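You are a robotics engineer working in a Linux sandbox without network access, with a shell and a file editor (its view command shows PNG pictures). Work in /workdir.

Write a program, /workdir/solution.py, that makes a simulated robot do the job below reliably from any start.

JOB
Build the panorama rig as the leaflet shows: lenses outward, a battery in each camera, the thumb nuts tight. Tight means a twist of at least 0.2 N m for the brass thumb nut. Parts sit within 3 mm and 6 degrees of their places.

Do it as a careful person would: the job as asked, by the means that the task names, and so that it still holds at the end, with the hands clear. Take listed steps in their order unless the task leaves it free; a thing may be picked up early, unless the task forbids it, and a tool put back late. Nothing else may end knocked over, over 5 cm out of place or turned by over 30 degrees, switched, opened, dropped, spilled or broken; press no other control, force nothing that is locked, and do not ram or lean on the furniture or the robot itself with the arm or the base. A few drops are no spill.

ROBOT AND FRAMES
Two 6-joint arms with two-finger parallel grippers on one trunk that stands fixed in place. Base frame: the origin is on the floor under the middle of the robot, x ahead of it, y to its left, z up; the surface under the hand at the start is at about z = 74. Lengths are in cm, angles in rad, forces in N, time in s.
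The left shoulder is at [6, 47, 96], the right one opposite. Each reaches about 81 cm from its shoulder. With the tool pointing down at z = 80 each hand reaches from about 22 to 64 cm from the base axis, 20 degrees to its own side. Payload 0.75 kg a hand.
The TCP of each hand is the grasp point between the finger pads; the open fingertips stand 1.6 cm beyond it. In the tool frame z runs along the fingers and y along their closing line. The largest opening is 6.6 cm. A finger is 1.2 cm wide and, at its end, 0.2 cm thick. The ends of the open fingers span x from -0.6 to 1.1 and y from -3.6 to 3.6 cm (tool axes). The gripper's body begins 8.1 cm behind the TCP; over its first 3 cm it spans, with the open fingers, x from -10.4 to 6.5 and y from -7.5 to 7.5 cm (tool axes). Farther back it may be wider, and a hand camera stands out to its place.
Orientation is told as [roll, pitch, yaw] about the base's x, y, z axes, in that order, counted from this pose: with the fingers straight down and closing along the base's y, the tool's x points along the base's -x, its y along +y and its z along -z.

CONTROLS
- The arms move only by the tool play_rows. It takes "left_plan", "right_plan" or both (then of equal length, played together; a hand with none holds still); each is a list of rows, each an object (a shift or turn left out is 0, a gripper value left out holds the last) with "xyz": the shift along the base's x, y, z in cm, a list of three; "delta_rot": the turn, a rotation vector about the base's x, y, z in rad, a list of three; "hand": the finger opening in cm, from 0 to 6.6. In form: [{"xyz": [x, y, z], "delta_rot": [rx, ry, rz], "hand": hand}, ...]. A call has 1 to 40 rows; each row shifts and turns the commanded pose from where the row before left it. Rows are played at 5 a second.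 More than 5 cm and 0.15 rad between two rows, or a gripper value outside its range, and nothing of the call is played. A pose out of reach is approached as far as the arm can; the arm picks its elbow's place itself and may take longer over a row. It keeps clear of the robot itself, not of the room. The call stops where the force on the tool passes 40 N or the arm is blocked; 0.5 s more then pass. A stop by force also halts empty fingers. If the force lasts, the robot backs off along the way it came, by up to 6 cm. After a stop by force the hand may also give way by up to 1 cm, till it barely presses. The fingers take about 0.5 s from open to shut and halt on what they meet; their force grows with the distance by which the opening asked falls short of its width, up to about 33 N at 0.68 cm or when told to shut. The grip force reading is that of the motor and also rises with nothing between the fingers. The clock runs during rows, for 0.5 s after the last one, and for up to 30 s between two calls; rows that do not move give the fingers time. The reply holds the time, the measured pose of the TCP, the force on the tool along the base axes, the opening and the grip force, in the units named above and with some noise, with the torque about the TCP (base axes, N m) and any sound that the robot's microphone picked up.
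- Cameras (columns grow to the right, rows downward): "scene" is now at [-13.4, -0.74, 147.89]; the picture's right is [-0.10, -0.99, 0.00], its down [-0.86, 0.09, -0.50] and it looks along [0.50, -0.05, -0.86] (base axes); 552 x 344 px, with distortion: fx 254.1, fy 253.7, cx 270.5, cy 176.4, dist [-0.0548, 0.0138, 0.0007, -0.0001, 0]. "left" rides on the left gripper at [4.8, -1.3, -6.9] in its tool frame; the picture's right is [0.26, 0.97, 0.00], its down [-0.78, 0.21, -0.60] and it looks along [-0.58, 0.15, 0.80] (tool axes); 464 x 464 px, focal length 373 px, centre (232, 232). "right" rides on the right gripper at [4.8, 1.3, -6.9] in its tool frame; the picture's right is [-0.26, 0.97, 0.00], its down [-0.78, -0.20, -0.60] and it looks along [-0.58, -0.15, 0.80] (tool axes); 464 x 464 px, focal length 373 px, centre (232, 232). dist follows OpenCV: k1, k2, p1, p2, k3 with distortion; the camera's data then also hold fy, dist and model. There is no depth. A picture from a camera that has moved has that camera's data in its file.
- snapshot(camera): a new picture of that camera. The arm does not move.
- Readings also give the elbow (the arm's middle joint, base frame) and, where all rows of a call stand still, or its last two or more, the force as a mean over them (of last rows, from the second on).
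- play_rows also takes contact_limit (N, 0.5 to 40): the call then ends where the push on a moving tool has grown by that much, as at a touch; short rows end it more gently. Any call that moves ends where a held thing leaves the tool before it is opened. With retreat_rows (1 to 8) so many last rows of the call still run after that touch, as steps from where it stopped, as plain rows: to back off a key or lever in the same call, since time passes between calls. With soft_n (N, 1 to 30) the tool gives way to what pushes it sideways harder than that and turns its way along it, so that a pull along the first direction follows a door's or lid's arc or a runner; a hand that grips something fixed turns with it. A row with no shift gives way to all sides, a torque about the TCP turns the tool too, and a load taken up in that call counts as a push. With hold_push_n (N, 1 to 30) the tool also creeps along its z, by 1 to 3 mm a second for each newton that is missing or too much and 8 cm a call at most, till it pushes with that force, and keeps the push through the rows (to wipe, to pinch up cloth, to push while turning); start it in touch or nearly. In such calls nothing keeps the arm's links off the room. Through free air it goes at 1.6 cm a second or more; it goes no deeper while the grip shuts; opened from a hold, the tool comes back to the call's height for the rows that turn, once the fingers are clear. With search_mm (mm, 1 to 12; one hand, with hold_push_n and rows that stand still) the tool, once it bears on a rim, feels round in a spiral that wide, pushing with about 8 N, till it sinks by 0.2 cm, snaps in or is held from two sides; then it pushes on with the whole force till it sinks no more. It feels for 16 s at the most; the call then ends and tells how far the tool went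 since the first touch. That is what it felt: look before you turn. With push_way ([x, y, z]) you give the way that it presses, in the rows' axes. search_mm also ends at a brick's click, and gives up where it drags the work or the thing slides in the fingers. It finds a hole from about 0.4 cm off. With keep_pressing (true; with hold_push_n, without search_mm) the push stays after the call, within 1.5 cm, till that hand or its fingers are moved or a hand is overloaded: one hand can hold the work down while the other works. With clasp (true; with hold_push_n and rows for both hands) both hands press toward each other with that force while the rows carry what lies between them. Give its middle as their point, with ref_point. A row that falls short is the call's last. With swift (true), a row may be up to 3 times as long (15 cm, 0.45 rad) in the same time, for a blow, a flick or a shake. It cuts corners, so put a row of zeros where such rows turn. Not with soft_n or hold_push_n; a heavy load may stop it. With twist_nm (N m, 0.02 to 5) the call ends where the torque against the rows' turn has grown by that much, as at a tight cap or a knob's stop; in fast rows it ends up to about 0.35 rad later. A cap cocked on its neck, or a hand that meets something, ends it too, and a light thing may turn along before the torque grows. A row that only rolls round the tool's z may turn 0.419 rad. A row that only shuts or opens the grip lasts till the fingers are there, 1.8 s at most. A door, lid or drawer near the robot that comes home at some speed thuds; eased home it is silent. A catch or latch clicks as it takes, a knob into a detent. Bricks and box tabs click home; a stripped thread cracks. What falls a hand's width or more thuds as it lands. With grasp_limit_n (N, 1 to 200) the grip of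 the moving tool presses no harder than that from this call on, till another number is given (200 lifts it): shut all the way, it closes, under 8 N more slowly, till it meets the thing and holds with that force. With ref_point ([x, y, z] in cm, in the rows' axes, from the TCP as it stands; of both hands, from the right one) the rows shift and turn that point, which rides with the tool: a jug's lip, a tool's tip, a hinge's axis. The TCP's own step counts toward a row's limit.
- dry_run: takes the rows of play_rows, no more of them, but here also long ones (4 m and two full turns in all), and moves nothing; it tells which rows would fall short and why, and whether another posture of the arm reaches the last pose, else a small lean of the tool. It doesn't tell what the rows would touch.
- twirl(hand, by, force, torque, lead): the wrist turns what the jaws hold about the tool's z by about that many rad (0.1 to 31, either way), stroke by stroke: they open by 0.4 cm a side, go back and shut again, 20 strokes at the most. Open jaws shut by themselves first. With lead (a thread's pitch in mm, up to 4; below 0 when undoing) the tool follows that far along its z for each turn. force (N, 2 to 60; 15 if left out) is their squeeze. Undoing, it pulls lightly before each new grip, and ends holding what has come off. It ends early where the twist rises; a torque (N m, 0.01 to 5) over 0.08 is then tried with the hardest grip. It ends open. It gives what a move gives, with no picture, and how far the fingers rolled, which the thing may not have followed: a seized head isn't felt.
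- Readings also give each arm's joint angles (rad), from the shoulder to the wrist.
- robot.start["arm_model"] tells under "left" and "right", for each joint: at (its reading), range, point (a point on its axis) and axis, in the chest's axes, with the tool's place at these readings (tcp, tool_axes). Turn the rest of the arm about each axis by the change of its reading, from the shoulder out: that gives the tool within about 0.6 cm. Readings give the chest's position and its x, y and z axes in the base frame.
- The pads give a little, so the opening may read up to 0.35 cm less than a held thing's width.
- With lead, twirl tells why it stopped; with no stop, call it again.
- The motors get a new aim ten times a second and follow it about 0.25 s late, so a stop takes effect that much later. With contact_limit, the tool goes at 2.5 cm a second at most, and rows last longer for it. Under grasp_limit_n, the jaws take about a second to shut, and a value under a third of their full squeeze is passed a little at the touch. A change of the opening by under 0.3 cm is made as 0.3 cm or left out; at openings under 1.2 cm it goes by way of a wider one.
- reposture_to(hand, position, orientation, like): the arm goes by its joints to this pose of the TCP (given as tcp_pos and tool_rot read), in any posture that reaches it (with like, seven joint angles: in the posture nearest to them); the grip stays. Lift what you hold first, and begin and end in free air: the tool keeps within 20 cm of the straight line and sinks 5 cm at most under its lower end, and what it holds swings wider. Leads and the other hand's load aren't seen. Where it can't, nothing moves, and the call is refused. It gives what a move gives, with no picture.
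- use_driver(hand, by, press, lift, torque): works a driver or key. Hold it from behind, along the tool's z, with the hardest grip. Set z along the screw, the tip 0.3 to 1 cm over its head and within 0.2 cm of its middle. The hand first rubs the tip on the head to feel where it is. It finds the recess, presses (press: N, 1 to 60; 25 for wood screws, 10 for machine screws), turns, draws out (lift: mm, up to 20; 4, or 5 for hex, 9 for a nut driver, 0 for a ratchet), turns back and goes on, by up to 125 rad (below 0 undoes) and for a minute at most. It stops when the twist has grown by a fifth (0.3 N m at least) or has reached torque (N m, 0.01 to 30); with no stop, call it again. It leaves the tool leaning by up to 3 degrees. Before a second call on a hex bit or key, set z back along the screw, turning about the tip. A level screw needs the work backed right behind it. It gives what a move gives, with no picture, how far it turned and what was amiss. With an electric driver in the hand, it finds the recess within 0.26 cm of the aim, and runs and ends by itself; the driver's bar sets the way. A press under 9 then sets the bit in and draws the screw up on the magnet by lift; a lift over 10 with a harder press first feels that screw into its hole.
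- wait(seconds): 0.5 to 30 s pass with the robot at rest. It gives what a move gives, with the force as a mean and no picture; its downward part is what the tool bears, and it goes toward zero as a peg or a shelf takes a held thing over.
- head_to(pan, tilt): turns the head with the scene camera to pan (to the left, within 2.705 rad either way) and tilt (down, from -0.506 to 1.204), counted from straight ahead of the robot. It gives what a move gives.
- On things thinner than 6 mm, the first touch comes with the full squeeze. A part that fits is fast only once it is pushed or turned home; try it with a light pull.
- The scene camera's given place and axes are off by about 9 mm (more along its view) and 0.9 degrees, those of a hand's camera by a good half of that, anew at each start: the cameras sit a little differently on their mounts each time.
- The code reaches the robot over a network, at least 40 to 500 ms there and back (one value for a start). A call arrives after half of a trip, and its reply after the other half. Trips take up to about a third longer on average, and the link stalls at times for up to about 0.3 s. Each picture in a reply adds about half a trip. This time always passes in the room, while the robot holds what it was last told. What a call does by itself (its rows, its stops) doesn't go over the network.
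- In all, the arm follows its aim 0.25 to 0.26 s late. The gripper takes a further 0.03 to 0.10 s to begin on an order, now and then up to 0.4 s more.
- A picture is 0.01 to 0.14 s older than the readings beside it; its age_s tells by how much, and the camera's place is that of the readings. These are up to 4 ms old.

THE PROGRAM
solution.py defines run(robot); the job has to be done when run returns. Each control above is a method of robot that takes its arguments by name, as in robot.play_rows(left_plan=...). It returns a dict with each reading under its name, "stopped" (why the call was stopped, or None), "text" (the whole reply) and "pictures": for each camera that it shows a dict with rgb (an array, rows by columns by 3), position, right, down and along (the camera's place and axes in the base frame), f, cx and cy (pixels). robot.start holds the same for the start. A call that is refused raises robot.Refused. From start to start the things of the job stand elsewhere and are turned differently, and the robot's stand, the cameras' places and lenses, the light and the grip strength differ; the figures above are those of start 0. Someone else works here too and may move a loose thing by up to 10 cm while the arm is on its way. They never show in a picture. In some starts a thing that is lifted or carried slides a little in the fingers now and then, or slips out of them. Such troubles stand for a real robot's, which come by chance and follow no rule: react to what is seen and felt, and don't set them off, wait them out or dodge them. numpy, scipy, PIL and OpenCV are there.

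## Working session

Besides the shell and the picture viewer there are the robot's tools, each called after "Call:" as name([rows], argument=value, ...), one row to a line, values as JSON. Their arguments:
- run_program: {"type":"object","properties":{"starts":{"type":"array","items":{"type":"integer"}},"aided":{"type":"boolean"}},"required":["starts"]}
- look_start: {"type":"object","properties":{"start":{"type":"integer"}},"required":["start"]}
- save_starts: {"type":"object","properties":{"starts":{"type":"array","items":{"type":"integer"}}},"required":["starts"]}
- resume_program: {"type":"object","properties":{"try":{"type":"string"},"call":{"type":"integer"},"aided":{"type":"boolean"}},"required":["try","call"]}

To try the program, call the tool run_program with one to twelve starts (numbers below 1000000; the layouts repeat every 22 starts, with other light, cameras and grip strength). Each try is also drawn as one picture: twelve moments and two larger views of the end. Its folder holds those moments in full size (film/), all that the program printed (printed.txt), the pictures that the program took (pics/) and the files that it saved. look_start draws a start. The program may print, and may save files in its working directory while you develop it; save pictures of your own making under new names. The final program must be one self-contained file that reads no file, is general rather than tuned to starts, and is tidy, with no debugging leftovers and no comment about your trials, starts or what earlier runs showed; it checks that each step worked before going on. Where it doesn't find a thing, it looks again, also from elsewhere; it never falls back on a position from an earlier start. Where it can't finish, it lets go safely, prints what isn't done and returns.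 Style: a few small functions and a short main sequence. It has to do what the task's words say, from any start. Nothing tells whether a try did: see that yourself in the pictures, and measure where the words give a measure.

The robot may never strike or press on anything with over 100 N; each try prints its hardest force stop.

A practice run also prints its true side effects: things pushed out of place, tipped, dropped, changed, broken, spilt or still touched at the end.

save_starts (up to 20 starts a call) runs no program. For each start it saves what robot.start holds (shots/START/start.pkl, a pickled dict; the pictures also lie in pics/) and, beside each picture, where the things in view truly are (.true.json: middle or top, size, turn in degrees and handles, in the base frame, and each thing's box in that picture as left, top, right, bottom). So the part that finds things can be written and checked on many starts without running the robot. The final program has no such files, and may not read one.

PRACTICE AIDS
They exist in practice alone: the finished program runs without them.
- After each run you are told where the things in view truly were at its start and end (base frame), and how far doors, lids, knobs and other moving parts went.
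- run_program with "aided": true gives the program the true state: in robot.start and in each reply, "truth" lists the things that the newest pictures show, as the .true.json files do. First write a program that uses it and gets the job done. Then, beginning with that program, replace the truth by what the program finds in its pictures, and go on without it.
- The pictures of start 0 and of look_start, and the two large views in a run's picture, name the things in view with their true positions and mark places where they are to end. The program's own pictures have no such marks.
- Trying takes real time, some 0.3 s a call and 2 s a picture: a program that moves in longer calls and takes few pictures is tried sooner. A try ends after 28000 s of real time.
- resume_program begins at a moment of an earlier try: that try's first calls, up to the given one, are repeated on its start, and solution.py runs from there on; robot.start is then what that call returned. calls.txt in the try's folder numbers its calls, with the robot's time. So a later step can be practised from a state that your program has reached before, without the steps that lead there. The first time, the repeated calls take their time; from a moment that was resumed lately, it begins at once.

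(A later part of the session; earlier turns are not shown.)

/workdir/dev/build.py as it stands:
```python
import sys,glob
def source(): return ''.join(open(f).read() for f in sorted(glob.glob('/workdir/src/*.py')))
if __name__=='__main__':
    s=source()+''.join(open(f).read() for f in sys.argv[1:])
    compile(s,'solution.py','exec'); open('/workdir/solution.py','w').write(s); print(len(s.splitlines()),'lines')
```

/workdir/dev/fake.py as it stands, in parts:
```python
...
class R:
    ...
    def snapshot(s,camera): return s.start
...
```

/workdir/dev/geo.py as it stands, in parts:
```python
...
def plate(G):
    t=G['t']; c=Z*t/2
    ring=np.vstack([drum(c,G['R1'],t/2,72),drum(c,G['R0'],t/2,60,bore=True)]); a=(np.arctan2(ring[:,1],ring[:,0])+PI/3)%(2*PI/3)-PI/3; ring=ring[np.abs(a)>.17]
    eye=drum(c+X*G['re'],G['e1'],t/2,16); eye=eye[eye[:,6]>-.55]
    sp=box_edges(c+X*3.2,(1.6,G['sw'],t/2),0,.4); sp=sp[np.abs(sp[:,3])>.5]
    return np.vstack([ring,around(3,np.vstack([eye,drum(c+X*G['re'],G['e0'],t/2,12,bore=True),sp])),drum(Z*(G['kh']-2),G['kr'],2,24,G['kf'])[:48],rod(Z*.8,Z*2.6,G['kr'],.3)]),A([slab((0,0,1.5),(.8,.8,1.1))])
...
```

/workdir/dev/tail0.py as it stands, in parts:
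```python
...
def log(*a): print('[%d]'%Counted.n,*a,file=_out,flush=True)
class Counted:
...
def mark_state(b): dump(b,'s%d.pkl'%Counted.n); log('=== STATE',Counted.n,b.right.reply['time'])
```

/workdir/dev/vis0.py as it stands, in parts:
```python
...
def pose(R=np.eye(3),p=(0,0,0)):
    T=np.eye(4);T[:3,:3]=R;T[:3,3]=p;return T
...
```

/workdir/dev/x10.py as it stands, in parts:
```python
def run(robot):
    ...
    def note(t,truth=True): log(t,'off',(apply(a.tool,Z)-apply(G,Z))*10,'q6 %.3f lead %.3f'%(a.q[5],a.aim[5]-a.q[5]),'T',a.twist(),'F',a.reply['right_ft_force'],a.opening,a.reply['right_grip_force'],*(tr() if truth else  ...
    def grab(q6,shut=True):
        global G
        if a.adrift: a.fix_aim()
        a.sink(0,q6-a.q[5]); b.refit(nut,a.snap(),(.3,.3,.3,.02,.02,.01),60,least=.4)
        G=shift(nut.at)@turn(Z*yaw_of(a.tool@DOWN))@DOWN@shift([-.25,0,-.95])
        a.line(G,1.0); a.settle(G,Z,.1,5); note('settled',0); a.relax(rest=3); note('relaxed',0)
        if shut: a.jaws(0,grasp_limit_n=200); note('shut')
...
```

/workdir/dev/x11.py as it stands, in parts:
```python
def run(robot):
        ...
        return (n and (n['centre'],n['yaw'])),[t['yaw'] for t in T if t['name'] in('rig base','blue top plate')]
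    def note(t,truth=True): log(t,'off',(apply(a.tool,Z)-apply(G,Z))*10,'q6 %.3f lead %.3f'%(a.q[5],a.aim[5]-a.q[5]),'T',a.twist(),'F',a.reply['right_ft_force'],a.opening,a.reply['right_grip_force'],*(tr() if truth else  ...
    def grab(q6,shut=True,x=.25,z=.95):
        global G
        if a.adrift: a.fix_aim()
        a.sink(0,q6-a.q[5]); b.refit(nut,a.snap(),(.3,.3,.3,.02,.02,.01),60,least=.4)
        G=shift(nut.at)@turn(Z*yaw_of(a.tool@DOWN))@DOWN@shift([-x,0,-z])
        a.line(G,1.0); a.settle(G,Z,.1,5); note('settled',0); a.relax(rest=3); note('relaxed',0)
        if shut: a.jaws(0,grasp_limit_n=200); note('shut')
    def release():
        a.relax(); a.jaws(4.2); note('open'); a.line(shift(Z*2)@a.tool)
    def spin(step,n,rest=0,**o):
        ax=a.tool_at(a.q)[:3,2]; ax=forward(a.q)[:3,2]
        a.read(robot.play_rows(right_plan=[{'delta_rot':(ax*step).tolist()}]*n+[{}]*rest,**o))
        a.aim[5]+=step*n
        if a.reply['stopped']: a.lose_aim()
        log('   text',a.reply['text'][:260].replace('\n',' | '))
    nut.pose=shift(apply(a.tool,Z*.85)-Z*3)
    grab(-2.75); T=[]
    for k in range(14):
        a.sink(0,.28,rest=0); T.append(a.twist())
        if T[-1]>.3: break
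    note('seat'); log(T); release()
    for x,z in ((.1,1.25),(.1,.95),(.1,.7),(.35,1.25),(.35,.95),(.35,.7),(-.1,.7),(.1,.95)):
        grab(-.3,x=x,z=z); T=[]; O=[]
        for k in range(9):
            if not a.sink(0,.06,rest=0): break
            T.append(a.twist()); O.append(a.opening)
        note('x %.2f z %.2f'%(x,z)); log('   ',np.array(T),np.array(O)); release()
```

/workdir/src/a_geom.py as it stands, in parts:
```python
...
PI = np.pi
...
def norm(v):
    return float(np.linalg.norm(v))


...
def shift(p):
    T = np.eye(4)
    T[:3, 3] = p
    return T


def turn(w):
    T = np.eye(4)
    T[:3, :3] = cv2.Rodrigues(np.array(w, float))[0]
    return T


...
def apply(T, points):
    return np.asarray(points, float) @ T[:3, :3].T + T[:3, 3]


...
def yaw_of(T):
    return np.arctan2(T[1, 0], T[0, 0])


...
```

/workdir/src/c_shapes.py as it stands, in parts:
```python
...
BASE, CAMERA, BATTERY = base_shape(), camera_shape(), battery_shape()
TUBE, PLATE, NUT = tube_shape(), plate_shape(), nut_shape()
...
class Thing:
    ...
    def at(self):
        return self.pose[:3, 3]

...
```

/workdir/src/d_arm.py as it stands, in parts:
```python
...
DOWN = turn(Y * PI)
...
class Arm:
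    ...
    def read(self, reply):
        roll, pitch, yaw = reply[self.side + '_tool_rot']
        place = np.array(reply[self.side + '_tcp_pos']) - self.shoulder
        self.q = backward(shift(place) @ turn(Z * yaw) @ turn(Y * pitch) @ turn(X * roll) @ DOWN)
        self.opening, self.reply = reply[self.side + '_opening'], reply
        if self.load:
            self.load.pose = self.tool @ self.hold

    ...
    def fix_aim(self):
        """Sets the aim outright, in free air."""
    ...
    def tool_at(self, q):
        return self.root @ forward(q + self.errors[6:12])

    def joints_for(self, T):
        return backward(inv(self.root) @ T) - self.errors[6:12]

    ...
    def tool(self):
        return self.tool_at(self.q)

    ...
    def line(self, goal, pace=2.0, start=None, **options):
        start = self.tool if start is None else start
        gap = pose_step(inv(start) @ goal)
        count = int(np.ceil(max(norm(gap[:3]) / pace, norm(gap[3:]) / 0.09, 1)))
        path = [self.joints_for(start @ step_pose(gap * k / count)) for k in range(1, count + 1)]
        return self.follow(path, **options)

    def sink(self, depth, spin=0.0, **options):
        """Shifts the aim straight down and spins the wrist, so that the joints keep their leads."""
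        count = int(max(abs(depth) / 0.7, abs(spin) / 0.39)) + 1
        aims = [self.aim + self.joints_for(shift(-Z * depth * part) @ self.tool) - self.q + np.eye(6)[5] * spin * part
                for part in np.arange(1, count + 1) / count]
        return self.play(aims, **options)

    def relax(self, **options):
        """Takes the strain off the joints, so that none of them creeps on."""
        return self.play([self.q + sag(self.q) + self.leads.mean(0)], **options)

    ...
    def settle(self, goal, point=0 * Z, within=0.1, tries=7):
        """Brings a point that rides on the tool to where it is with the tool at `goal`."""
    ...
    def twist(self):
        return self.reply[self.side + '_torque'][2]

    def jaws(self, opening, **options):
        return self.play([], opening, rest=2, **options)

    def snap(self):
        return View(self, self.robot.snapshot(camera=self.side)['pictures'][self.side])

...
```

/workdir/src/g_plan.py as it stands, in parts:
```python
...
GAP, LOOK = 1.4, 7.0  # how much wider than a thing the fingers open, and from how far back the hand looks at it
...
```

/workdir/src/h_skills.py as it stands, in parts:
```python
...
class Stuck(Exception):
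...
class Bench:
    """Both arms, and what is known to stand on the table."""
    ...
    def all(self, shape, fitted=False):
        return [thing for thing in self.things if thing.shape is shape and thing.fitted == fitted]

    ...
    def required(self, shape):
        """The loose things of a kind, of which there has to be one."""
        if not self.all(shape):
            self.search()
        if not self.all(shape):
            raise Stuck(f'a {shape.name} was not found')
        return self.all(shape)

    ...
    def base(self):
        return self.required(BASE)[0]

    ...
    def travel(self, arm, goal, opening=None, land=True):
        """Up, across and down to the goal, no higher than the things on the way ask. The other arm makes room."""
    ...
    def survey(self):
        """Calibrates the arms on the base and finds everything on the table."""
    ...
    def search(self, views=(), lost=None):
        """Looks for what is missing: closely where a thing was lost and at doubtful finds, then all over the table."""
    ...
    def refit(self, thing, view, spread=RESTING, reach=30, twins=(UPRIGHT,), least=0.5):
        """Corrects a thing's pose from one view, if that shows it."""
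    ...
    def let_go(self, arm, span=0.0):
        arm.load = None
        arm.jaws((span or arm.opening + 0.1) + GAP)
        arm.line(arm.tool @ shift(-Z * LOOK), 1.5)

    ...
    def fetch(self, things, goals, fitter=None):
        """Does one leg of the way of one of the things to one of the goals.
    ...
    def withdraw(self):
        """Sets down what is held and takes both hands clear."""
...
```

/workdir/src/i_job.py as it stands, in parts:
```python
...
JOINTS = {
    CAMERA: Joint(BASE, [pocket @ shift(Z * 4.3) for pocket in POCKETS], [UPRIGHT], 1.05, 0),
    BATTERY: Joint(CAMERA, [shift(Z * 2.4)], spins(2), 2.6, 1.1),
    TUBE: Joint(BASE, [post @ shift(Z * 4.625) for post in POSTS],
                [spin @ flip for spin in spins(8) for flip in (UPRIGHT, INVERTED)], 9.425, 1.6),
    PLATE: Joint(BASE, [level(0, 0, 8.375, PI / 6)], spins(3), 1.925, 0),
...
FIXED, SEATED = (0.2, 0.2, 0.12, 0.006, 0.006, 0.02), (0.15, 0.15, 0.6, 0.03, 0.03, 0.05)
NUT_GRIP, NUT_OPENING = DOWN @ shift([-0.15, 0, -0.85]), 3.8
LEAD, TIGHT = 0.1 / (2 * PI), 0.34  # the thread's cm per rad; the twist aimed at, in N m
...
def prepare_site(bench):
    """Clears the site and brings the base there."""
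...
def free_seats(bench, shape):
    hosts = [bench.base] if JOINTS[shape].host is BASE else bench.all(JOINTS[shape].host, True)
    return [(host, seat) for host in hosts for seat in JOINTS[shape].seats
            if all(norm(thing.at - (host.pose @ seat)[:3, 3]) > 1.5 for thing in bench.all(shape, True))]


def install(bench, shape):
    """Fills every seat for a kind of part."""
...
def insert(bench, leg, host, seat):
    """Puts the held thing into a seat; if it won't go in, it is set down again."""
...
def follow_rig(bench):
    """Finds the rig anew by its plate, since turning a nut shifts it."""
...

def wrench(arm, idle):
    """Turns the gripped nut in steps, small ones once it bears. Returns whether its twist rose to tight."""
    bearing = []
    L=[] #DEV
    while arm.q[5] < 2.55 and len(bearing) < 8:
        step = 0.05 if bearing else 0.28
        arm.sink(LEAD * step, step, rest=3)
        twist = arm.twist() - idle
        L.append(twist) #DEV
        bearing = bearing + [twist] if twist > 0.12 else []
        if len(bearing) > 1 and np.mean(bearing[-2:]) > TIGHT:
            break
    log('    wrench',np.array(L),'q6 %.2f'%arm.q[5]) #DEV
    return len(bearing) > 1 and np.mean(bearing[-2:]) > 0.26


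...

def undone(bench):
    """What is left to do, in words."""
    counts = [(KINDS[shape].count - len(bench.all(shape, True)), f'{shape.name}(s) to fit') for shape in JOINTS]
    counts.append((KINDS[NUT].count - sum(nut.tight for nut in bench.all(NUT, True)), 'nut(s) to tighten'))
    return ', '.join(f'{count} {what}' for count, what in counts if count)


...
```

```bash
cd /workdir && python3 - <<'EOF'
import re
for run,zs in (('027',[.95,1.25,.95,.7,1.25,.95,.7,.7,.95]),('026',[.95]*9),('025',[.95]*9),('024',[.95]*9)):
    z=0;k=-1; print(run)
    for l in open(f'runs/{run}_start1/log.txt'):
        m=re.search(r'refit nut \S+ \d+ \[(.*?)\]',l)
        if m: z+=float(m.group(1).split()[2]); k+=1
        m=re.match(r'\[\d+\] (.*?) off \[(.*?)\].* T (\S+) F \[(.*?)\] (\S+) \S+ ?(.*)',l)
        if m and m.group(1) not in('settled','relaxed','step','undo','again','wait'):
            print('  %-16s nutz %.2f tcpz %.2f T %s Fz %s %s %s'%(m.group(1),z,z+zs[k]+float(m.group(2).split()[2])/10,m.group(3),m.group(4).split()[2],m.group(5),m.group(6)))
EOF
```

```text
027
  shut             nutz -0.60 tcpz 0.22 T 0.04 Fz 0.2 2.46 None [162.0, -78.0]
  seat             nutz -0.60 tcpz 0.21 T 0.38 Fz -0.4 2.46 ([52.5, -38.8, 84.5], -166.0) [160.0, -80.0]
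  open             nutz -0.60 tcpz 0.22 T -0.13 Fz -1.0 4.14 ([52.5, -38.8, 84.5], -166.0) [160.0, -80.0]
  shut             nutz -0.80 tcpz 0.59 T -0.04 Fz 0.0 2.46 ([52.5, -38.8, 84.5], -166.0) [160.0, -80.0]
  x 0.10 z 1.25    nutz -0.80 tcpz 0.62 T 0.22 Fz 0.0 2.46 ([52.5, -38.8, 84.5], -171.0) [160.0, -80.0]
  open             nutz -0.80 tcpz 0.63 T 0.0 Fz -0.3 4.17 ([52.5, -38.8, 84.5], -171.0) [160.0, -80.0]
  shut             nutz -0.85 tcpz 0.03 T -0.01 Fz 0.2 2.46 ([52.5, -38.8, 84.5], -171.0) [160.0, -80.0]
  x 0.10 z 0.95    nutz -0.85 tcpz 0.10 T 0.19 Fz 0.0 2.46 ([52.5, -38.8, 84.5], -172.0) [160.0, -80.0]
  open             nutz -0.85 tcpz 0.11 T -0.03 Fz -0.5 4.17 ([52.5, -38.8, 84.5], -172.0) [160.0, -80.0]
  shut             nutz -0.83 tcpz 0.03 T 0.01 Fz 1.1 2.46 ([52.5, -38.8, 84.5], -172.0) [160.0, -80.0]
  x 0.10 z 0.70    nutz -0.83 tcpz 0.04 T 0.29 Fz 0.2 2.46 ([52.5, -38.8, 84.4], 164.0) [160.0, -80.0]
  open             nutz -0.83 tcpz 0.04 T -0.03 Fz -0.2 4.23 ([52.5, -38.8, 84.5], 175.0) [160.0, -80.0]
  shut             nutz -0.87 tcpz 0.38 T 0.08 Fz 0.9 2.49 ([52.5, -38.8, 84.5], 175.0) [160.0, -80.0]
  x 0.35 z 1.25    nutz -0.87 tcpz 0.43 T 0.31 Fz -0.2 2.49 ([52.5, -38.8, 84.5], 175.0) [160.0, -80.0]
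  open             nutz -0.87 tcpz 0.43 T 0.09 Fz -1.5 4.2 ([52.5, -38.8, 84.5], 175.0) [160.0, -80.0]
  shut             nutz -0.87 tcpz 0.03 T 0.18 Fz 0.3 2.49 ([52.5, -38.8, 84.5], 175.0) [160.0, -80.0]
  x 0.35 z 0.95    nutz -0.87 tcpz 0.02 T 0.29 Fz 0.8 2.49 ([52.5, -38.8, 84.4], 145.0) [160.0, -80.0]
  open             nutz -0.87 tcpz 0.04 T 0.04 Fz -1.3 4.2 ([52.5, -38.8, 84.5], 155.0) [160.0, -80.0]
  shut             nutz -0.83 tcpz 0.01 T 0.03 Fz 3.7 2.49 ([52.5, -38.8, 84.4], 155.0) [160.0, -80.0]
  x 0.35 z 0.70    nutz -0.83 tcpz -0.00 T 0.35 Fz 6.5 2.43 ([52.5, -38.8, 84.4], 135.0) [160.0, -80.0]
  open             nutz -0.83 tcpz 0.02 T 0.04 Fz 2.9 4.2 ([52.5, -38.8, 84.4], 144.0) [160.0, -80.0]
  shut             nutz -0.84 tcpz 0.03 T 0.08 Fz 2.7 2.49 ([52.5, -38.7, 84.5], 145.0) [160.0, -80.0]
  x -0.10 z 0.70   nutz -0.84 tcpz -0.00 T 0.42 Fz 5.8 2.49 ([52.5, -38.8, 84.4], 120.0) [160.0, -80.0]
  open             nutz -0.84 tcpz 0.01 T -0.13 Fz 4.0 4.17 ([52.5, -38.7, 84.4], 129.0) [160.0, -80.0]
  shut             nutz -0.83 tcpz 0.19 T 0.09 Fz 0.5 2.46 ([52.5, -38.7, 84.5], 129.0) [160.0, -80.0]
  x 0.10 z 0.95    nutz -0.83 tcpz 0.23 T 0.18 Fz -0.3 2.46 ([52.5, -38.8, 84.5], 129.0) [160.0, -80.0]
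  open             nutz -0.83 tcpz 0.24 T 0.02 Fz -0.4 4.17 ([52.5, -38.8, 84.4], 129.0) [160.0, -80.0]
026
  shut             nutz -0.57 tcpz 0.28 T -0.04 Fz 0.0 2.46 None [162.0, -78.0]
  seat             nutz -0.57 tcpz 0.29 T 0.36 Fz -0.3 2.46 ([52.7, -38.7, 84.5], -166.0) [161.0, -79.0]
  open             nutz -0.57 tcpz 0.30 T 0.08 Fz -0.7 4.26 ([52.7, -38.7, 84.5], -166.0) [161.0, -79.0]
  shut             nutz -0.81 tcpz 0.12 T 0.03 Fz 0.6 2.46 ([52.7, -38.7, 84.5], -166.0) [161.0, -79.0]
  fast 1           nutz -0.81 tcpz 0.13 T 0.19 Fz 0.0 2.49 ([52.7, -38.7, 84.5], -171.0) [161.0, -79.0]
  open             nutz -0.81 tcpz 0.14 T 0.05 Fz -1.1 4.2 ([52.7, -38.7, 84.5], -171.0) [161.0, -79.0]
  shut             nutz -0.84 tcpz 0.19 T 0.03 Fz 0.0 2.46 ([52.7, -38.7, 84.5], -171.0) [161.0, -79.0]
  fast 1           nutz -0.84 tcpz 0.20 T 0.23 Fz -0.1 2.49 ([52.7, -38.7, 84.5], -172.0) [161.0, -79.0]
  open             nutz -0.84 tcpz 0.34 T -0.06 Fz -0.8 4.2 ([52.7, -38.7, 84.5], -172.0) [161.0, -79.0]
  shut             nutz -0.83 tcpz 0.13 T -0.04 Fz 1.0 2.49 ([52.7, -38.7, 84.5], -172.0) [161.0, -79.0]
  fast 2           nutz -0.83 tcpz 0.15 T 0.25 Fz 0.3 2.46 ([52.7, -38.6, 84.5], -172.0) [161.0, -79.0]
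  open             nutz -0.83 tcpz 0.17 T -0.03 Fz 0.3 4.17 ([52.7, -38.6, 84.5], -172.0) [161.0, -79.0]
  shut             nutz -0.84 tcpz 0.02 T 0.12 Fz 0.4 2.46 ([52.7, -38.6, 84.5], -172.0) [161.0, -79.0]
  fast 2           nutz -0.84 tcpz 0.03 T 0.26 Fz -0.3 2.49 ([52.7, -38.6, 84.5], 160.0) [161.0, -80.0]
  open             nutz -0.84 tcpz 0.05 T 0.03 Fz -1.1 4.2 ([52.7, -38.6, 84.5], 160.0) [161.0, -80.0]
  shut             nutz -0.83 tcpz 0.02 T -0.03 Fz 1.6 2.46 ([52.7, -38.6, 84.4], 160.0) [161.0, -80.0]
  twirl            nutz -0.83 tcpz -0.40 T 0.18 Fz 3.7 4.11 ([53.6, -39.2, 84.4], 153.0) [163.0, -77.0]
  shut             nutz -0.80 tcpz 0.25 T -0.12 Fz -1.3 0.0 ([54.0, -43.5, 84.4], 170.0) [153.0, -87.0]
  twirl            nutz -0.80 tcpz 0.27 T -0.13 Fz -0.8 0.0 ([54.0, -43.5, 84.4], 170.0) [153.0, -87.0]
  shut             nutz -0.82 tcpz 0.09 T 0.02 Fz -1.1 0.0 ([54.0, -43.5, 84.4], 170.0) [153.0, -87.0]
  twirl            nutz -0.82 tcpz 0.11 T -0.01 Fz -0.8 0.0 ([54.0, -43.5, 84.4], 170.0) [153.0, -87.0]
025
  shut             nutz -0.61 tcpz 0.27 T -0.02 Fz 0.6 2.46 None [162.0, -78.0]
  run .1           nutz -0.61 tcpz 0.28 T 0.1 Fz -0.1 2.46 ([52.8, -38.6, 84.5], -61.0) [161.0, -79.0]
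  run .1           nutz -0.61 tcpz 0.28 T 0.12 Fz -0.1 2.46 ([39.9, -34.2, 85.1], 99.0) [160.0, -80.0]
  run .1           nutz -0.61 tcpz 0.31 T 0.14 Fz 0.1 2.46 ([52.4, -39.0, 84.5], -129.0) [159.0, -81.0]
  run .1           nutz -0.61 tcpz 0.33 T 0.27 Fz -0.9 2.46 ([52.3, -39.1, 84.5], -161.0) [159.0, -81.0]
  run .1           nutz -0.61 tcpz 0.41 T 0.16 Fz -0.6 2.49 ([52.2, -39.2, 84.5], -171.0) [158.0, -82.0]
  run .1           nutz -0.61 tcpz 0.47 T 0.3 Fz 0.1 2.49 ([52.2, -39.1, 84.5], -171.0) [158.0, -82.0]
  open             nutz -0.61 tcpz 0.76 T 0.1 Fz 0.2 4.23 ([52.1, -39.2, 84.5], -171.0) [158.0, -82.0]
  shut             nutz -0.82 tcpz 0.06 T 0.01 Fz -0.2 2.49 ([52.1, -39.2, 84.5], -172.0) [158.0, -82.0]
  try 0.15         nutz -0.82 tcpz 0.09 T 0.04 Fz 0.1 2.46 ([52.1, -39.2, 84.5], -172.0) [158.0, -82.0]
  open             nutz -0.82 tcpz 0.09 T 0.01 Fz -0.2 4.14 ([52.1, -39.2, 84.5], -172.0) [158.0, -82.0]
  shut             nutz -0.86 tcpz -0.00 T 0.06 Fz -0.7 2.46 ([52.1, -39.2, 84.5], -172.0) [158.0, -82.0]
  try 0.20         nutz -0.86 tcpz 0.09 T 0.35 Fz -0.3 2.49 ([52.1, -39.2, 84.5], -173.0) [158.0, -82.0]
  open             nutz -0.86 tcpz 0.07 T 0.08 Fz -0.6 4.2 ([52.1, -39.2, 84.5], -173.0) [158.0, -82.0]
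  shut             nutz -0.82 tcpz 0.16 T -0.06 Fz 1.1 2.49 ([52.1, -39.2, 84.5], -173.0) [158.0, -82.0]
  try 0.25         nutz -0.82 tcpz 0.18 T 0.28 Fz -0.7 2.49 ([52.1, -39.2, 84.5], -174.0) [158.0, -82.0]
  open             nutz -0.82 tcpz 0.21 T 0.01 Fz -1.1 4.2 ([52.1, -39.2, 84.5], -174.0) [158.0, -82.0]
  shut             nutz -0.85 tcpz 0.05 T 0.02 Fz -0.3 2.49 ([52.1, -39.2, 84.5], -173.0) [158.0, -82.0]
  try 0.30         nutz -0.85 tcpz 0.07 T 0.45 Fz 0.6 2.46 ([52.1, -39.2, 84.5], -178.0) [158.0, -82.0]
  open             nutz -0.85 tcpz 0.10 T 0.07 Fz 0.5 4.14 ([52.1, -39.2, 84.4], -178.0) [158.0, -82.0]
  shut             nutz -0.83 tcpz 0.15 T 0.02 Fz -0.2 2.49 ([52.1, -39.3, 84.5], -177.0) [158.0, -82.0]
  try 0.40         nutz -0.83 tcpz 0.17 T 0.49 Fz 0.6 2.46 ([52.1, -39.3, 84.5], -177.0) [158.0, -82.0]
  open             nutz -0.83 tcpz 0.17 T 0.03 Fz 0.6 4.17 ([52.1, -39.3, 84.5], -177.0) [158.0, -82.0]
  shut             nutz -0.85 tcpz 0.06 T 0.02 Fz 0.5 2.49 ([52.1, -39.3, 84.5], -177.0) [158.0, -82.0]
  twirl            nutz -0.85 tcpz 0.08 T 0.16 Fz -1.0 3.96 ([52.1, -39.3, 84.5], 173.0) [158.0, -82.0]
024
  shut             nutz -0.61 tcpz 0.28 T -0.1 Fz 0.6 2.46 None [162.0, -78.0]
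  open             nutz -0.61 tcpz 0.27 T -0.04 Fz 0.3 4.2 ([52.6, -38.7, 84.5], -171.0) [160.0, -80.0]
  shut             nutz -0.85 tcpz 0.33 T 0.01 Fz -0.2 2.49 ([52.6, -38.7, 84.5], -171.0) [160.0, -80.0]
  open             nutz -0.85 tcpz 0.37 T 0.04 Fz -0.9 4.17 ([52.6, -38.7, 84.5], -172.0) [160.0, -80.0]
  shut             nutz -0.85 tcpz 0.02 T 0.05 Fz 0.3 2.49 ([52.6, -38.7, 84.4], -172.0) [160.0, -80.0]
  open             nutz -0.85 tcpz 0.07 T 0.14 Fz -0.7 4.14 ([52.5, -38.8, 84.5], -142.0) [160.0, -80.0]
```

```bash
cd /workdir && python3 - <<'EOF'
s=open('dev/x10.py').read()
head=s[:s.index("    grab(-2.75)")].replace("def grab(q6,shut=True)","def grab(q6,shut=True,x=.25,z=.95)").replace("shift([-.25,0,-.95])","shift([-x,0,-z])")
head=head.replace("'q6 %.3f lead %.3f'%(a.q[5],a.aim[5]-a.q[5])","'z %.2f'%a.tool[2,3]")
head+='''    grab(-2.75); T=[]
    for k in range(14):
        a.sink(0,.28,rest=0); T.append(a.twist())
        if T[-1]>.3: break
    note('seat'); log(T); release()
    r=robot.snapshot(camera='right'); log([t for t in r['truth'] if 'nut' in t['name']][:1] if isinstance(r['truth'],list) else r['truth'].keys())
    inward=np.arctan2(*(b.base.at-nut.at)[1::-1]); log('inward',inward,'tool y',np.arctan2(a.tool[1,1],a.tool[0,1]),a.q[5])
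    mid=a.q[5]+(np.arctan2(a.tool[1,1],a.tool[0,1])-inward+PI/2)%PI-PI/2; log('mid',mid)
    for press,way in ((.3,1),(.3,1),(.3,1),(.6,1),(.6,1),(.3,-1),(.3,-1),(.3,-1)):
        grab(mid-.4*way,x=.15,z=.95,shut=False); a.sink(.1+press); a.jaws(0,grasp_limit_n=200); note('shut'); T=[]; O=[]
        for k in range(8):
            if not a.sink(0,.1*way,rest=0): break
            T.append(a.twist()); O.append(a.reply['right_ft_force'][2])
            if k==3: note('half')
        note('press %.2f way %d'%(press,way)); log('   ',np.array(T),np.array(O))
        a.jaws(3.3); note('ajar'); a.line(shift(Z*2)@a.tool,opening=4.2)
'''
open('dev/x11.py','w').write(head)
EOF
python3 dev/build.py dev/tail0.py dev/x11.py
```

```text
1652 lines
```

Call:
resume_program(try="023_start1", call=735, aided=true)

```text
start 1: the program ran to its end; ended at 1702 s after 194 calls; force stops 0; side effects: none; picture: runs/028_start1/film.png
truly, at the start (base frame, cm): rig base middle [49.1, -6.0, 79.9], turned 8.0 degrees; rig camera middle [39.7, 26.3, 78.1], turned -8.0 degrees; teal battery middle [26.4, 20.5, 75.7], turned -100.0 degrees; rig camera middle [48.5, 35.7, 77.7], turned 120.0 degrees; teal battery middle [59.8, 24.1, 76.5], turned -166.0 degrees; rig camera middle [30.5, -8.1, 78.1], turned -40.0 degrees; teal battery middle [41.4, 9.5, 76.5], turned 3.0 degrees; rig camera middle [52.7, 26.0, 78.1], turned -98.0 degrees; teal battery middle [28.3, 25.8, 76.5], turned -26.0 degrees; rig camera middle [43.5, 16.7, 78.1], turned 152.0 degrees; teal battery middle [38.4, 32.9, 76.5], turned 133.0 degrees; rig camera middle [31.2, 2.4, 78.1], turned 144.0 degrees; teal battery middle [58.3, 16.6, 76.5], turned 116.0 degrees; blue top plate middle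 [56.2, -27.9, 76.2], turned -179.0 degrees; spacer tube middle [33.5, -23.0, 79.5], turned -90.0 degrees; spacer tube middle [33.5, -28.0, 79.5], turned -90.0 degrees
truly, at the end (base frame, cm): rig base middle [47.5, -32.9, 79.9], turned 160.0 degrees; rig camera middle [48.6, -39.0, 79.1], turned 10.0 degrees; rig camera middle [52.3, -28.9, 79.1], turned 130.0 degrees; rig camera middle [53.4, -35.0, 79.1], turned 70.0 degrees; rig camera middle [41.6, -30.8, 79.1], turned -109.0 degrees; rig camera middle [46.4, -26.8, 79.1], turned -170.0 degrees; rig camera middle [42.7, -37.0, 79.1], turned -50.0 degrees; teal battery middle [48.5, -38.7, 81.5], turned 10.0 degrees; blue top plate middle [46.3, -33.1, 84.6], turned -80.0 degrees; spacer tube middle [50.2, -25.6, 79.5], turned -22.0 degrees; spacer tube middle [52.4, -38.9, 79.5], turned -142.0 degrees; spacer tube middle [39.8, -34.2, 79.5], turned 100.0 degrees; brass thumb nut middle [39.8, -34.2, 85.1], turned 99.0 degrees; brass thumb nut middle [50.2, -25.6, 85.1], turned -164.0 degrees; brass thumb nut middle [52.5, -38.9, 84.5], turned 161.0 degrees; peg holder middle [32.9, -28.4, 76.3], turned -91.0 degrees
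```

```bash
cd /workdir; grep -v "settled\|relaxed\|refit" runs/028_start1/log.txt | cut -c1-360
```

```text
[744] shut off [-1.42  0.49 -1.28] z 85.66 T 0.04 F [-6.2, -1.7, 0.2] 2.46 22.6 None [162.0, -78.0]
[754] seat off [ 0.01 -2.01 -1.26] z 85.66 T 0.34 F [-7.7, -3.0, -0.4] 2.46 22.8 ([52.5, -38.8, 84.5], -166.0) [160.0, -80.0]
[754] [0.24, 0.18, 0.15, 0.17, 0.22, 0.16, 0.17, 0.21, 0.34]
[757] open off [-0.53 -1.69 -1.28] z 85.66 T -0.08 F [-2.6, -0.5, -2.4] 4.14 0.1 ([52.4, -38.9, 84.5], -166.0) [160.0, -80.0]
[759] [{'name': 'brass thumb nut', 'centre': [39.8, -34.2, 85.1], 'size': [2.6, 2.6, 1.4], 'yaw': 99.0, 'tilt': 0, 'foot_top_z': [84.4, 85.8]}]
[759] inward 2.149725478759351 tool y 2.0421264056292925 -0.2438394148629736
[759] mid -0.3514384879930321
[768] shut off [ 1.61  1.88 -0.08] z 85.58 T 0.07 F [-0.4, -0.1, 2.1] 2.46 22.6 ([52.5, -38.9, 84.5], -166.0) [160.0, -80.0]
[773] half off [ 3.21  1.   -0.26] z 85.56 T 0.26 F [6.7, 0.4, 2.8] 2.49 23.2 ([52.5, -38.9, 84.5], -170.0) [160.0, -80.0]
[778] press 0.30 way 1 off [ 3.31 -0.82 -0.55] z 85.53 T 0.3 F [8.1, 0.2, 2.9] 2.49 23.5 ([52.4, -38.9, 84.5], -170.0) [160.0, -80.0]
[778]     [0.48 0.38 0.34 0.26 0.27 0.31 0.33 0.3 ] [ 4.4  3.4  0.8  2.8  1.   5.4 -0.1  2.9]
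[780] ajar off [ 1.41 -0.31 -0.87] z 85.50 T 0.15 F [-4.0, -2.5, 1.5] 3.3 0.0 ([52.4, -38.9, 84.5], -170.0) [160.0, -80.0]
[788] shut off [ 0.68  0.88 -0.17] z 85.56 T -0.03 F [-4.5, -0.2, 1.1] 2.46 23.0 ([52.4, -38.9, 84.5], -170.0) [160.0, -80.0]
[793] half off [ 1.63  0.59 -0.16] z 85.56 T 0.27 F [-1.5, -1.2, 0.9] 2.49 23.0 ([52.4, -38.9, 84.5], -171.0) [160.0, -80.0]
[798] press 0.30 way 1 off [ 1.95 -0.83 -0.54] z 85.52 T 0.32 F [-2.2, -1.9, -0.5] 2.49 23.2 ([52.4, -38.9, 84.5], -172.0) [160.0, -80.0]
[798]     [0.37 0.36 0.32 0.27 0.2  0.33 0.34 0.32] [ 2.6  0.2 -0.1  0.9  0.4  0.9  0.2 -0.5]
[800] ajar off [ 1.5  -0.21 -0.36] z 85.54 T 0.14 F [-3.2, -1.2, -0.3] 3.3 0.0 ([52.4, -38.9, 84.5], -172.0) [160.0, -80.0]
[808] shut off [ 0.41  0.67 -0.72] z 85.47 T 0.0 F [-4.9, -1.4, 0.1] 2.46 22.5 ([52.4, -38.9, 84.4], -171.0) [160.0, -80.0]
[813] half off [ 1.   -0.24 -0.71] z 85.47 T 0.27 F [-0.2, -1.4, 1.1] 2.43 23.3 ([52.4, -38.9, 84.4], 168.0) [160.0, -80.0]
[818] press 0.30 way 1 off [ 0.91 -1.05 -0.91] z 85.45 T 0.26 F [-1.9, -1.5, 1.4] 2.43 23.0 ([52.4, -38.9, 84.4], 146.0) [160.0, -80.0]
[818]     [0.29 0.26 0.31 0.27 0.27 0.23 0.29 0.26] [0.5 1.5 1.9 1.1 1.7 0.7 1.1 1.4]
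[820] ajar off [ 0.7  -0.41 -0.82] z 85.46 T 0.14 F [-3.8, -1.6, 0.7] 3.36 0.1 ([52.4, -38.9, 84.5], 157.0) [160.0, -80.0]
[828] shut off [1.87 1.95 0.73] z 85.63 T 0.03 F [0.3, 0.0, 4.2] 2.46 22.7 ([52.4, -38.9, 84.4], 157.0) [160.0, -80.0]
[833] half off [3.26 0.86 0.35] z 85.59 T 0.3 F [1.2, -0.8, 2.4] 2.49 22.7 ([52.4, -38.9, 84.5], 157.0) [160.0, -80.0]
[838] press 0.60 way 1 off [ 3.67 -0.75  0.06] z 85.56 T 0.27 F [-1.0, -2.3, 2.8] 2.49 23.1 ([52.4, -38.9, 84.5], 157.0) [160.0, -80.0]
[838]     [0.38 0.37 0.33 0.3  0.22 0.31 0.38 0.27] [3.2 4.6 2.4 2.4 2.2 1.8 1.9 2.8]
[840] ajar off [ 3.47 -0.01 -0.85] z 85.47 T 0.14 F [3.4, 0.4, 1.9] 3.3 0.1 ([52.4, -38.9, 84.5], 157.0) [160.0, -80.0]
[848] shut off [ 1.55  1.87 -1.14] z 85.46 T 0.03 F [1.6, 1.1, 5.4] 2.46 23.0 ([52.4, -38.9, 84.4], 157.0) [160.0, -80.0]
[853] half off [ 1.98  0.25 -1.42] z 85.43 T 0.34 F [-0.7, -0.5, 5.9] 2.43 22.8 ([52.4, -38.9, 84.4], 140.0) [160.0, -80.0]
[858] press 0.60 way 1 off [ 2.   -1.05 -1.21] z 85.45 T 0.39 F [3.5, -0.8, 6.8] 2.46 23.5 ([52.4, -38.9, 84.4], 118.0) [160.0, -80.0]
[858]     [0.25 0.28 0.28 0.34 0.31 0.32 0.35 0.39] [4.9 6.  6.1 5.9 4.8 3.9 5.9 6.8]
[860] ajar off [ 2.62 -2.23 -1.21] z 85.45 T 0.14 F [0.1, -1.9, 3.4] 3.33 0.1 ([52.4, -38.9, 84.4], 130.0) [160.0, -80.0]
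[872] shut off [ 1.62  0.3  -0.73] z 85.45 T -0.02 F [5.5, 0.8, 2.7] 2.49 22.8 ([52.4, -38.9, 84.4], 131.0) [160.0, -80.0]
[877] half off [ 2.05  1.97 -0.55] z 85.47 T -0.24 F [3.9, 2.4, 1.3] 2.46 22.0 ([52.4, -38.9, 84.4], 139.0) [160.0, -80.0]
[882] press 0.30 way -1 off [ 1.2   3.47 -0.77] z 85.45 T -0.31 F [2.7, 1.4, 3.6] 2.46 21.5 ([52.5, -38.9, 84.4], 159.0) [160.0, -80.0]
[882]     [-0.18 -0.25 -0.24 -0.24 -0.27 -0.24 -0.24 -0.31] [ 2.2  2.5 -0.1  1.3  0.6  2.1  3.7  3.6]
[884] ajar off [ 2.35  2.47 -0.55] z 85.47 T -0.09 F [6.2, 1.9, 3.8] 3.36 0.3 ([52.5, -38.9, 84.4], 159.0) [160.0, -80.0]
[892] shut off [ 2.28  0.17 -0.16] z 85.53 T 0.05 F [-0.4, -1.1, 1.6] 2.49 22.6 ([52.5, -38.9, 84.5], 159.0) [160.0, -80.0]
[897] half off [2.17 2.11 0.02] z 85.55 T -0.33 F [-2.8, 1.1, 2.1] 2.49 23.1 ([52.5, -38.9, 84.5], 159.0) [160.0, -80.0]
[902] press 0.30 way -1 off [ 1.33  3.87 -0.31] z 85.52 T -0.3 F [5.3, 2.7, 3.4] 2.46 22.5 ([52.5, -38.9, 84.4], 160.0) [160.0, -80.0]
[902]     [-0.23 -0.23 -0.35 -0.33 -0.26 -0.17 -0.11 -0.3 ] [1.7 0.5 1.9 2.1 4.5 1.7 4.  3.4]
[904] ajar off [ 1.46  1.78 -0.48] z 85.50 T -0.15 F [1.8, 1.9, 1.8] 3.36 0.0 ([52.5, -38.9, 84.5], 160.0) [160.0, -80.0]
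[916] shut off [1.53 0.45 0.44] z 85.58 T 0.07 F [7.7, 0.7, 3.7] 2.49 22.9 ([52.5, -38.9, 84.4], 160.0) [160.0, -80.0]
[921] half off [1.2  1.86 0.23] z 85.56 T -0.33 F [3.8, 2.3, 1.5] 2.49 22.9 ([52.5, -38.9, 84.5], 160.0) [160.0, -80.0]
[926] press 0.30 way -1 off [ 0.69  3.18 -0.08] z 85.53 T -0.35 F [3.6, 2.4, 3.2] 2.46 22.7 ([52.5, -38.9, 84.4], 161.0) [160.0, -80.0]
[926]     [-0.19 -0.14 -0.33 -0.33 -0.26 -0.24 -0.16 -0.35] [0.7 3.9 2.4 1.5 2.5 1.4 2.2 3.2]
[928] ajar off [-0.17  2.95  0.21] z 85.56 T -0.12 F [-2.9, 1.0, 0.3] 3.36 0.0 ([52.5, -38.9, 84.5], 161.0) [160.0, -80.0]
```

```bash
cd /workdir && python3 - <<'EOF'
p='src/i_job.py'; s=open(p).read()
a=s.index("def wrench(arm, idle):"); b=s.index("def undone(bench):")
new='''def straddle(bench, nut, spin):
    """Brings the open fingers down round a nut, with the wrist at that spin. Returns whether they got there."""
    arm = bench.right
    if arm.adrift:
        arm.fix_aim()
    arm.sink(0, spin - arm.q[5])
    if not bench.refit(nut, arm.snap(), (0.3, 0.3, 0.2, 0.02, 0.02, 0.01), 50, least=0.4):
        return False
    goal = shift(nut.at) @ turn(Z * yaw_of(arm.tool @ DOWN)) @ NUT_GRIP
    return arm.line(goal, 1.0) and arm.settle(goal, Z, 0.12, 5) and arm.relax()


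def stroke(bench, nut, spin, steps, squeeze=200, press=0.0, until=np.inf):
    """Grips a nut, turns it by some steps or till the wrist's twist passes `until`, and lets go.

    With `press`, a fingertip is first pushed onto the plate. Returns the twists after each step, if the nut was gripped.
    """
    arm, twists = bench.right, []
    if not straddle(bench, nut, spin):
        return twists
    if press:
        arm.sink(press)
    arm.jaws(0, grasp_limit_n=squeeze)
    gripped = 2.25 < arm.opening < 2.8 and apply(arm.tool, Z)[2] > nut.at[2] - 0.6
    log('    grip',(apply(arm.tool,Z)-nut.at)*10,arm.opening,arm.reply['right_grip_force'],'Fz',arm.reply['right_ft_force'][2],'h %.2f'%(nut.at[2]-bench.base.at[2])) #DEV
    for step in steps * bool(gripped):
        if not arm.sink(LEAD * step, step, rest=0):
            break
        twists.append(arm.twist())
        if twists[-1] > until:
            break
    log('    twists',np.array(twists),(apply(arm.tool,Z)-nut.at)*10,'Fz',arm.reply['right_ft_force'][2],peek(bench,nut)) #DEV
    arm.relax()
    arm.jaws(NUT_OPENING)
    arm.line(shift(Z * 2) @ arm.tool)
    return twists


def tighten(bench, nut):
    """Runs a nut down, in whole strokes while it is surely free and then in steps till it bears, and wrenches it tight."""
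    arm = bench.right
    above = arm.joints_for(shift(nut.at + Z * 2.5) @ NUT_GRIP)
    if not bench.travel(arm, arm.tool_at(np.r_[above[:5], -2.7]), NUT_OPENING):
        return False
    idle = np.mean([arm.twist() for _ in range(4) if arm.sink(0, 0.28, rest=0)] or 0)
    log('    idle',idle) #DEV
    while nut.strokes < 5 and nut.at[2] > bench.base.at[2] + 9.95:
        if not stroke(bench, nut, -2.75, [5.5], squeeze=8):
            return False
        nut.strokes += 1
    for _ in range(5):
        twists = stroke(bench, nut, -2.75, [0.28] * 19, until=idle + 0.15)
        if not twists:
            return False
        if twists[-1] > idle + 0.15:
            inward = np.arctan2(*(bench.base.at - nut.at)[1::-1])
            spin = (arm.q[5] + yaw_of(arm.tool) - inward) % PI - PI / 2
            spin = (arm.q[5] + np.arctan2(arm.tool[1, 1], arm.tool[0, 1]) - inward + PI / 2) % PI - PI / 2
            peaks = [max(stroke(bench, nut, spin - 0.4, [0.1] * 8, press=1.2), default=0) - idle for _ in range(3)]
            log('    peaks',np.array(peaks)) #DEV
            if max(peaks) > 0.2:
                return True
    return False


def tighten_nuts(bench):
    for _ in range(8):
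        slack = [nut for nut in bench.all(NUT, True) if not nut.tight]
        if not slack:
            return
        follow_rig(bench)
        mark_state(bench) #DEV
        slack[0].tight = tighten(bench, slack[0])
        bench.let_go(bench.right, NUT_OPENING - GAP)
    raise Stuck('a nut would not come tight')


'''
s=s[:a]+new+s[b:]
s=s.replace("            spin = (arm.q[5] + yaw_of(arm.tool) - inward) % PI - PI / 2\n","")
s=s.replace("NUT_GRIP, NUT_OPENING = DOWN @ shift([-0.15, 0, -0.85]), 3.8","NUT_GRIP, NUT_OPENING = DOWN @ shift([-0.15, 0, -1.15]), 4.0")
open(p,'w').write(s)
open('dev/tail0.py','a').write('''def peek(b,thing,word='nut'):
    if 'truth' not in b.right.robot.start: return ''
    T=b.right.robot.snapshot(camera='right').get('truth',[])
    n=[t for t in T if word in t['name'] and norm(np.subtract(t['centre'],thing.at)[:2])<3]
    return [(t['centre'],t['yaw']) for t in n],[t['yaw'] for t in T if t['name'] in('rig base','blue top plate')]
''')
open('dev/x12.py','w').write('''
_run=run
def run(robot):
    if not os.getcwd().endswith('start3'): return _run(robot)
    robot=Counted(robot); b=Bench(robot); a=b.right
    b.survey(); prepare_site(b); install(b,CAMERA); mark_state(b)
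    joint=JOINTS[NUT]
    while not b.all(NUT,True):
        seats=[(h,s@t) for h,s in free_seats(b,NUT) for t in joint.twins]
        leg=b.fetch(b.required(NUT),[shift(Z*joint.short)@h.pose@s for h,s in seats],a)
        if leg: insert(b,leg,*seats[leg.goal])
    mark_state(b); nut=b.all(NUT,True)[0]
    above=a.joints_for(shift(nut.at+Z*2.5)@NUT_GRIP); b.travel(a,a.tool_at(np.r_[above[:5],-2.7]),NUT_OPENING)
    idle=np.mean([a.twist() for _ in range(4) if a.sink(0,.28,rest=0)]); log('idle',idle)
    for k in range(5): stroke(b,nut,-2.75,[5.5],squeeze=8)
    mark_state(b)
    for k in range(6):
        T=stroke(b,nut,-2.75,[.28]*19,until=idle+.15)
        if T and T[-1]>idle+.15: break
    log('after',peek(b,nut)); mark_state(b)
    for k in range(4): stroke(b,nut,-.4,[.1]*8); log('after',peek(b,nut))
    for k in range(2): stroke(b,nut,.4,[-.1]*8); log('after',peek(b,nut))
    b.withdraw()
''')
EOF
python3 dev/build.py dev/tail0.py dev/x12.py
```

```text
1658 lines
```

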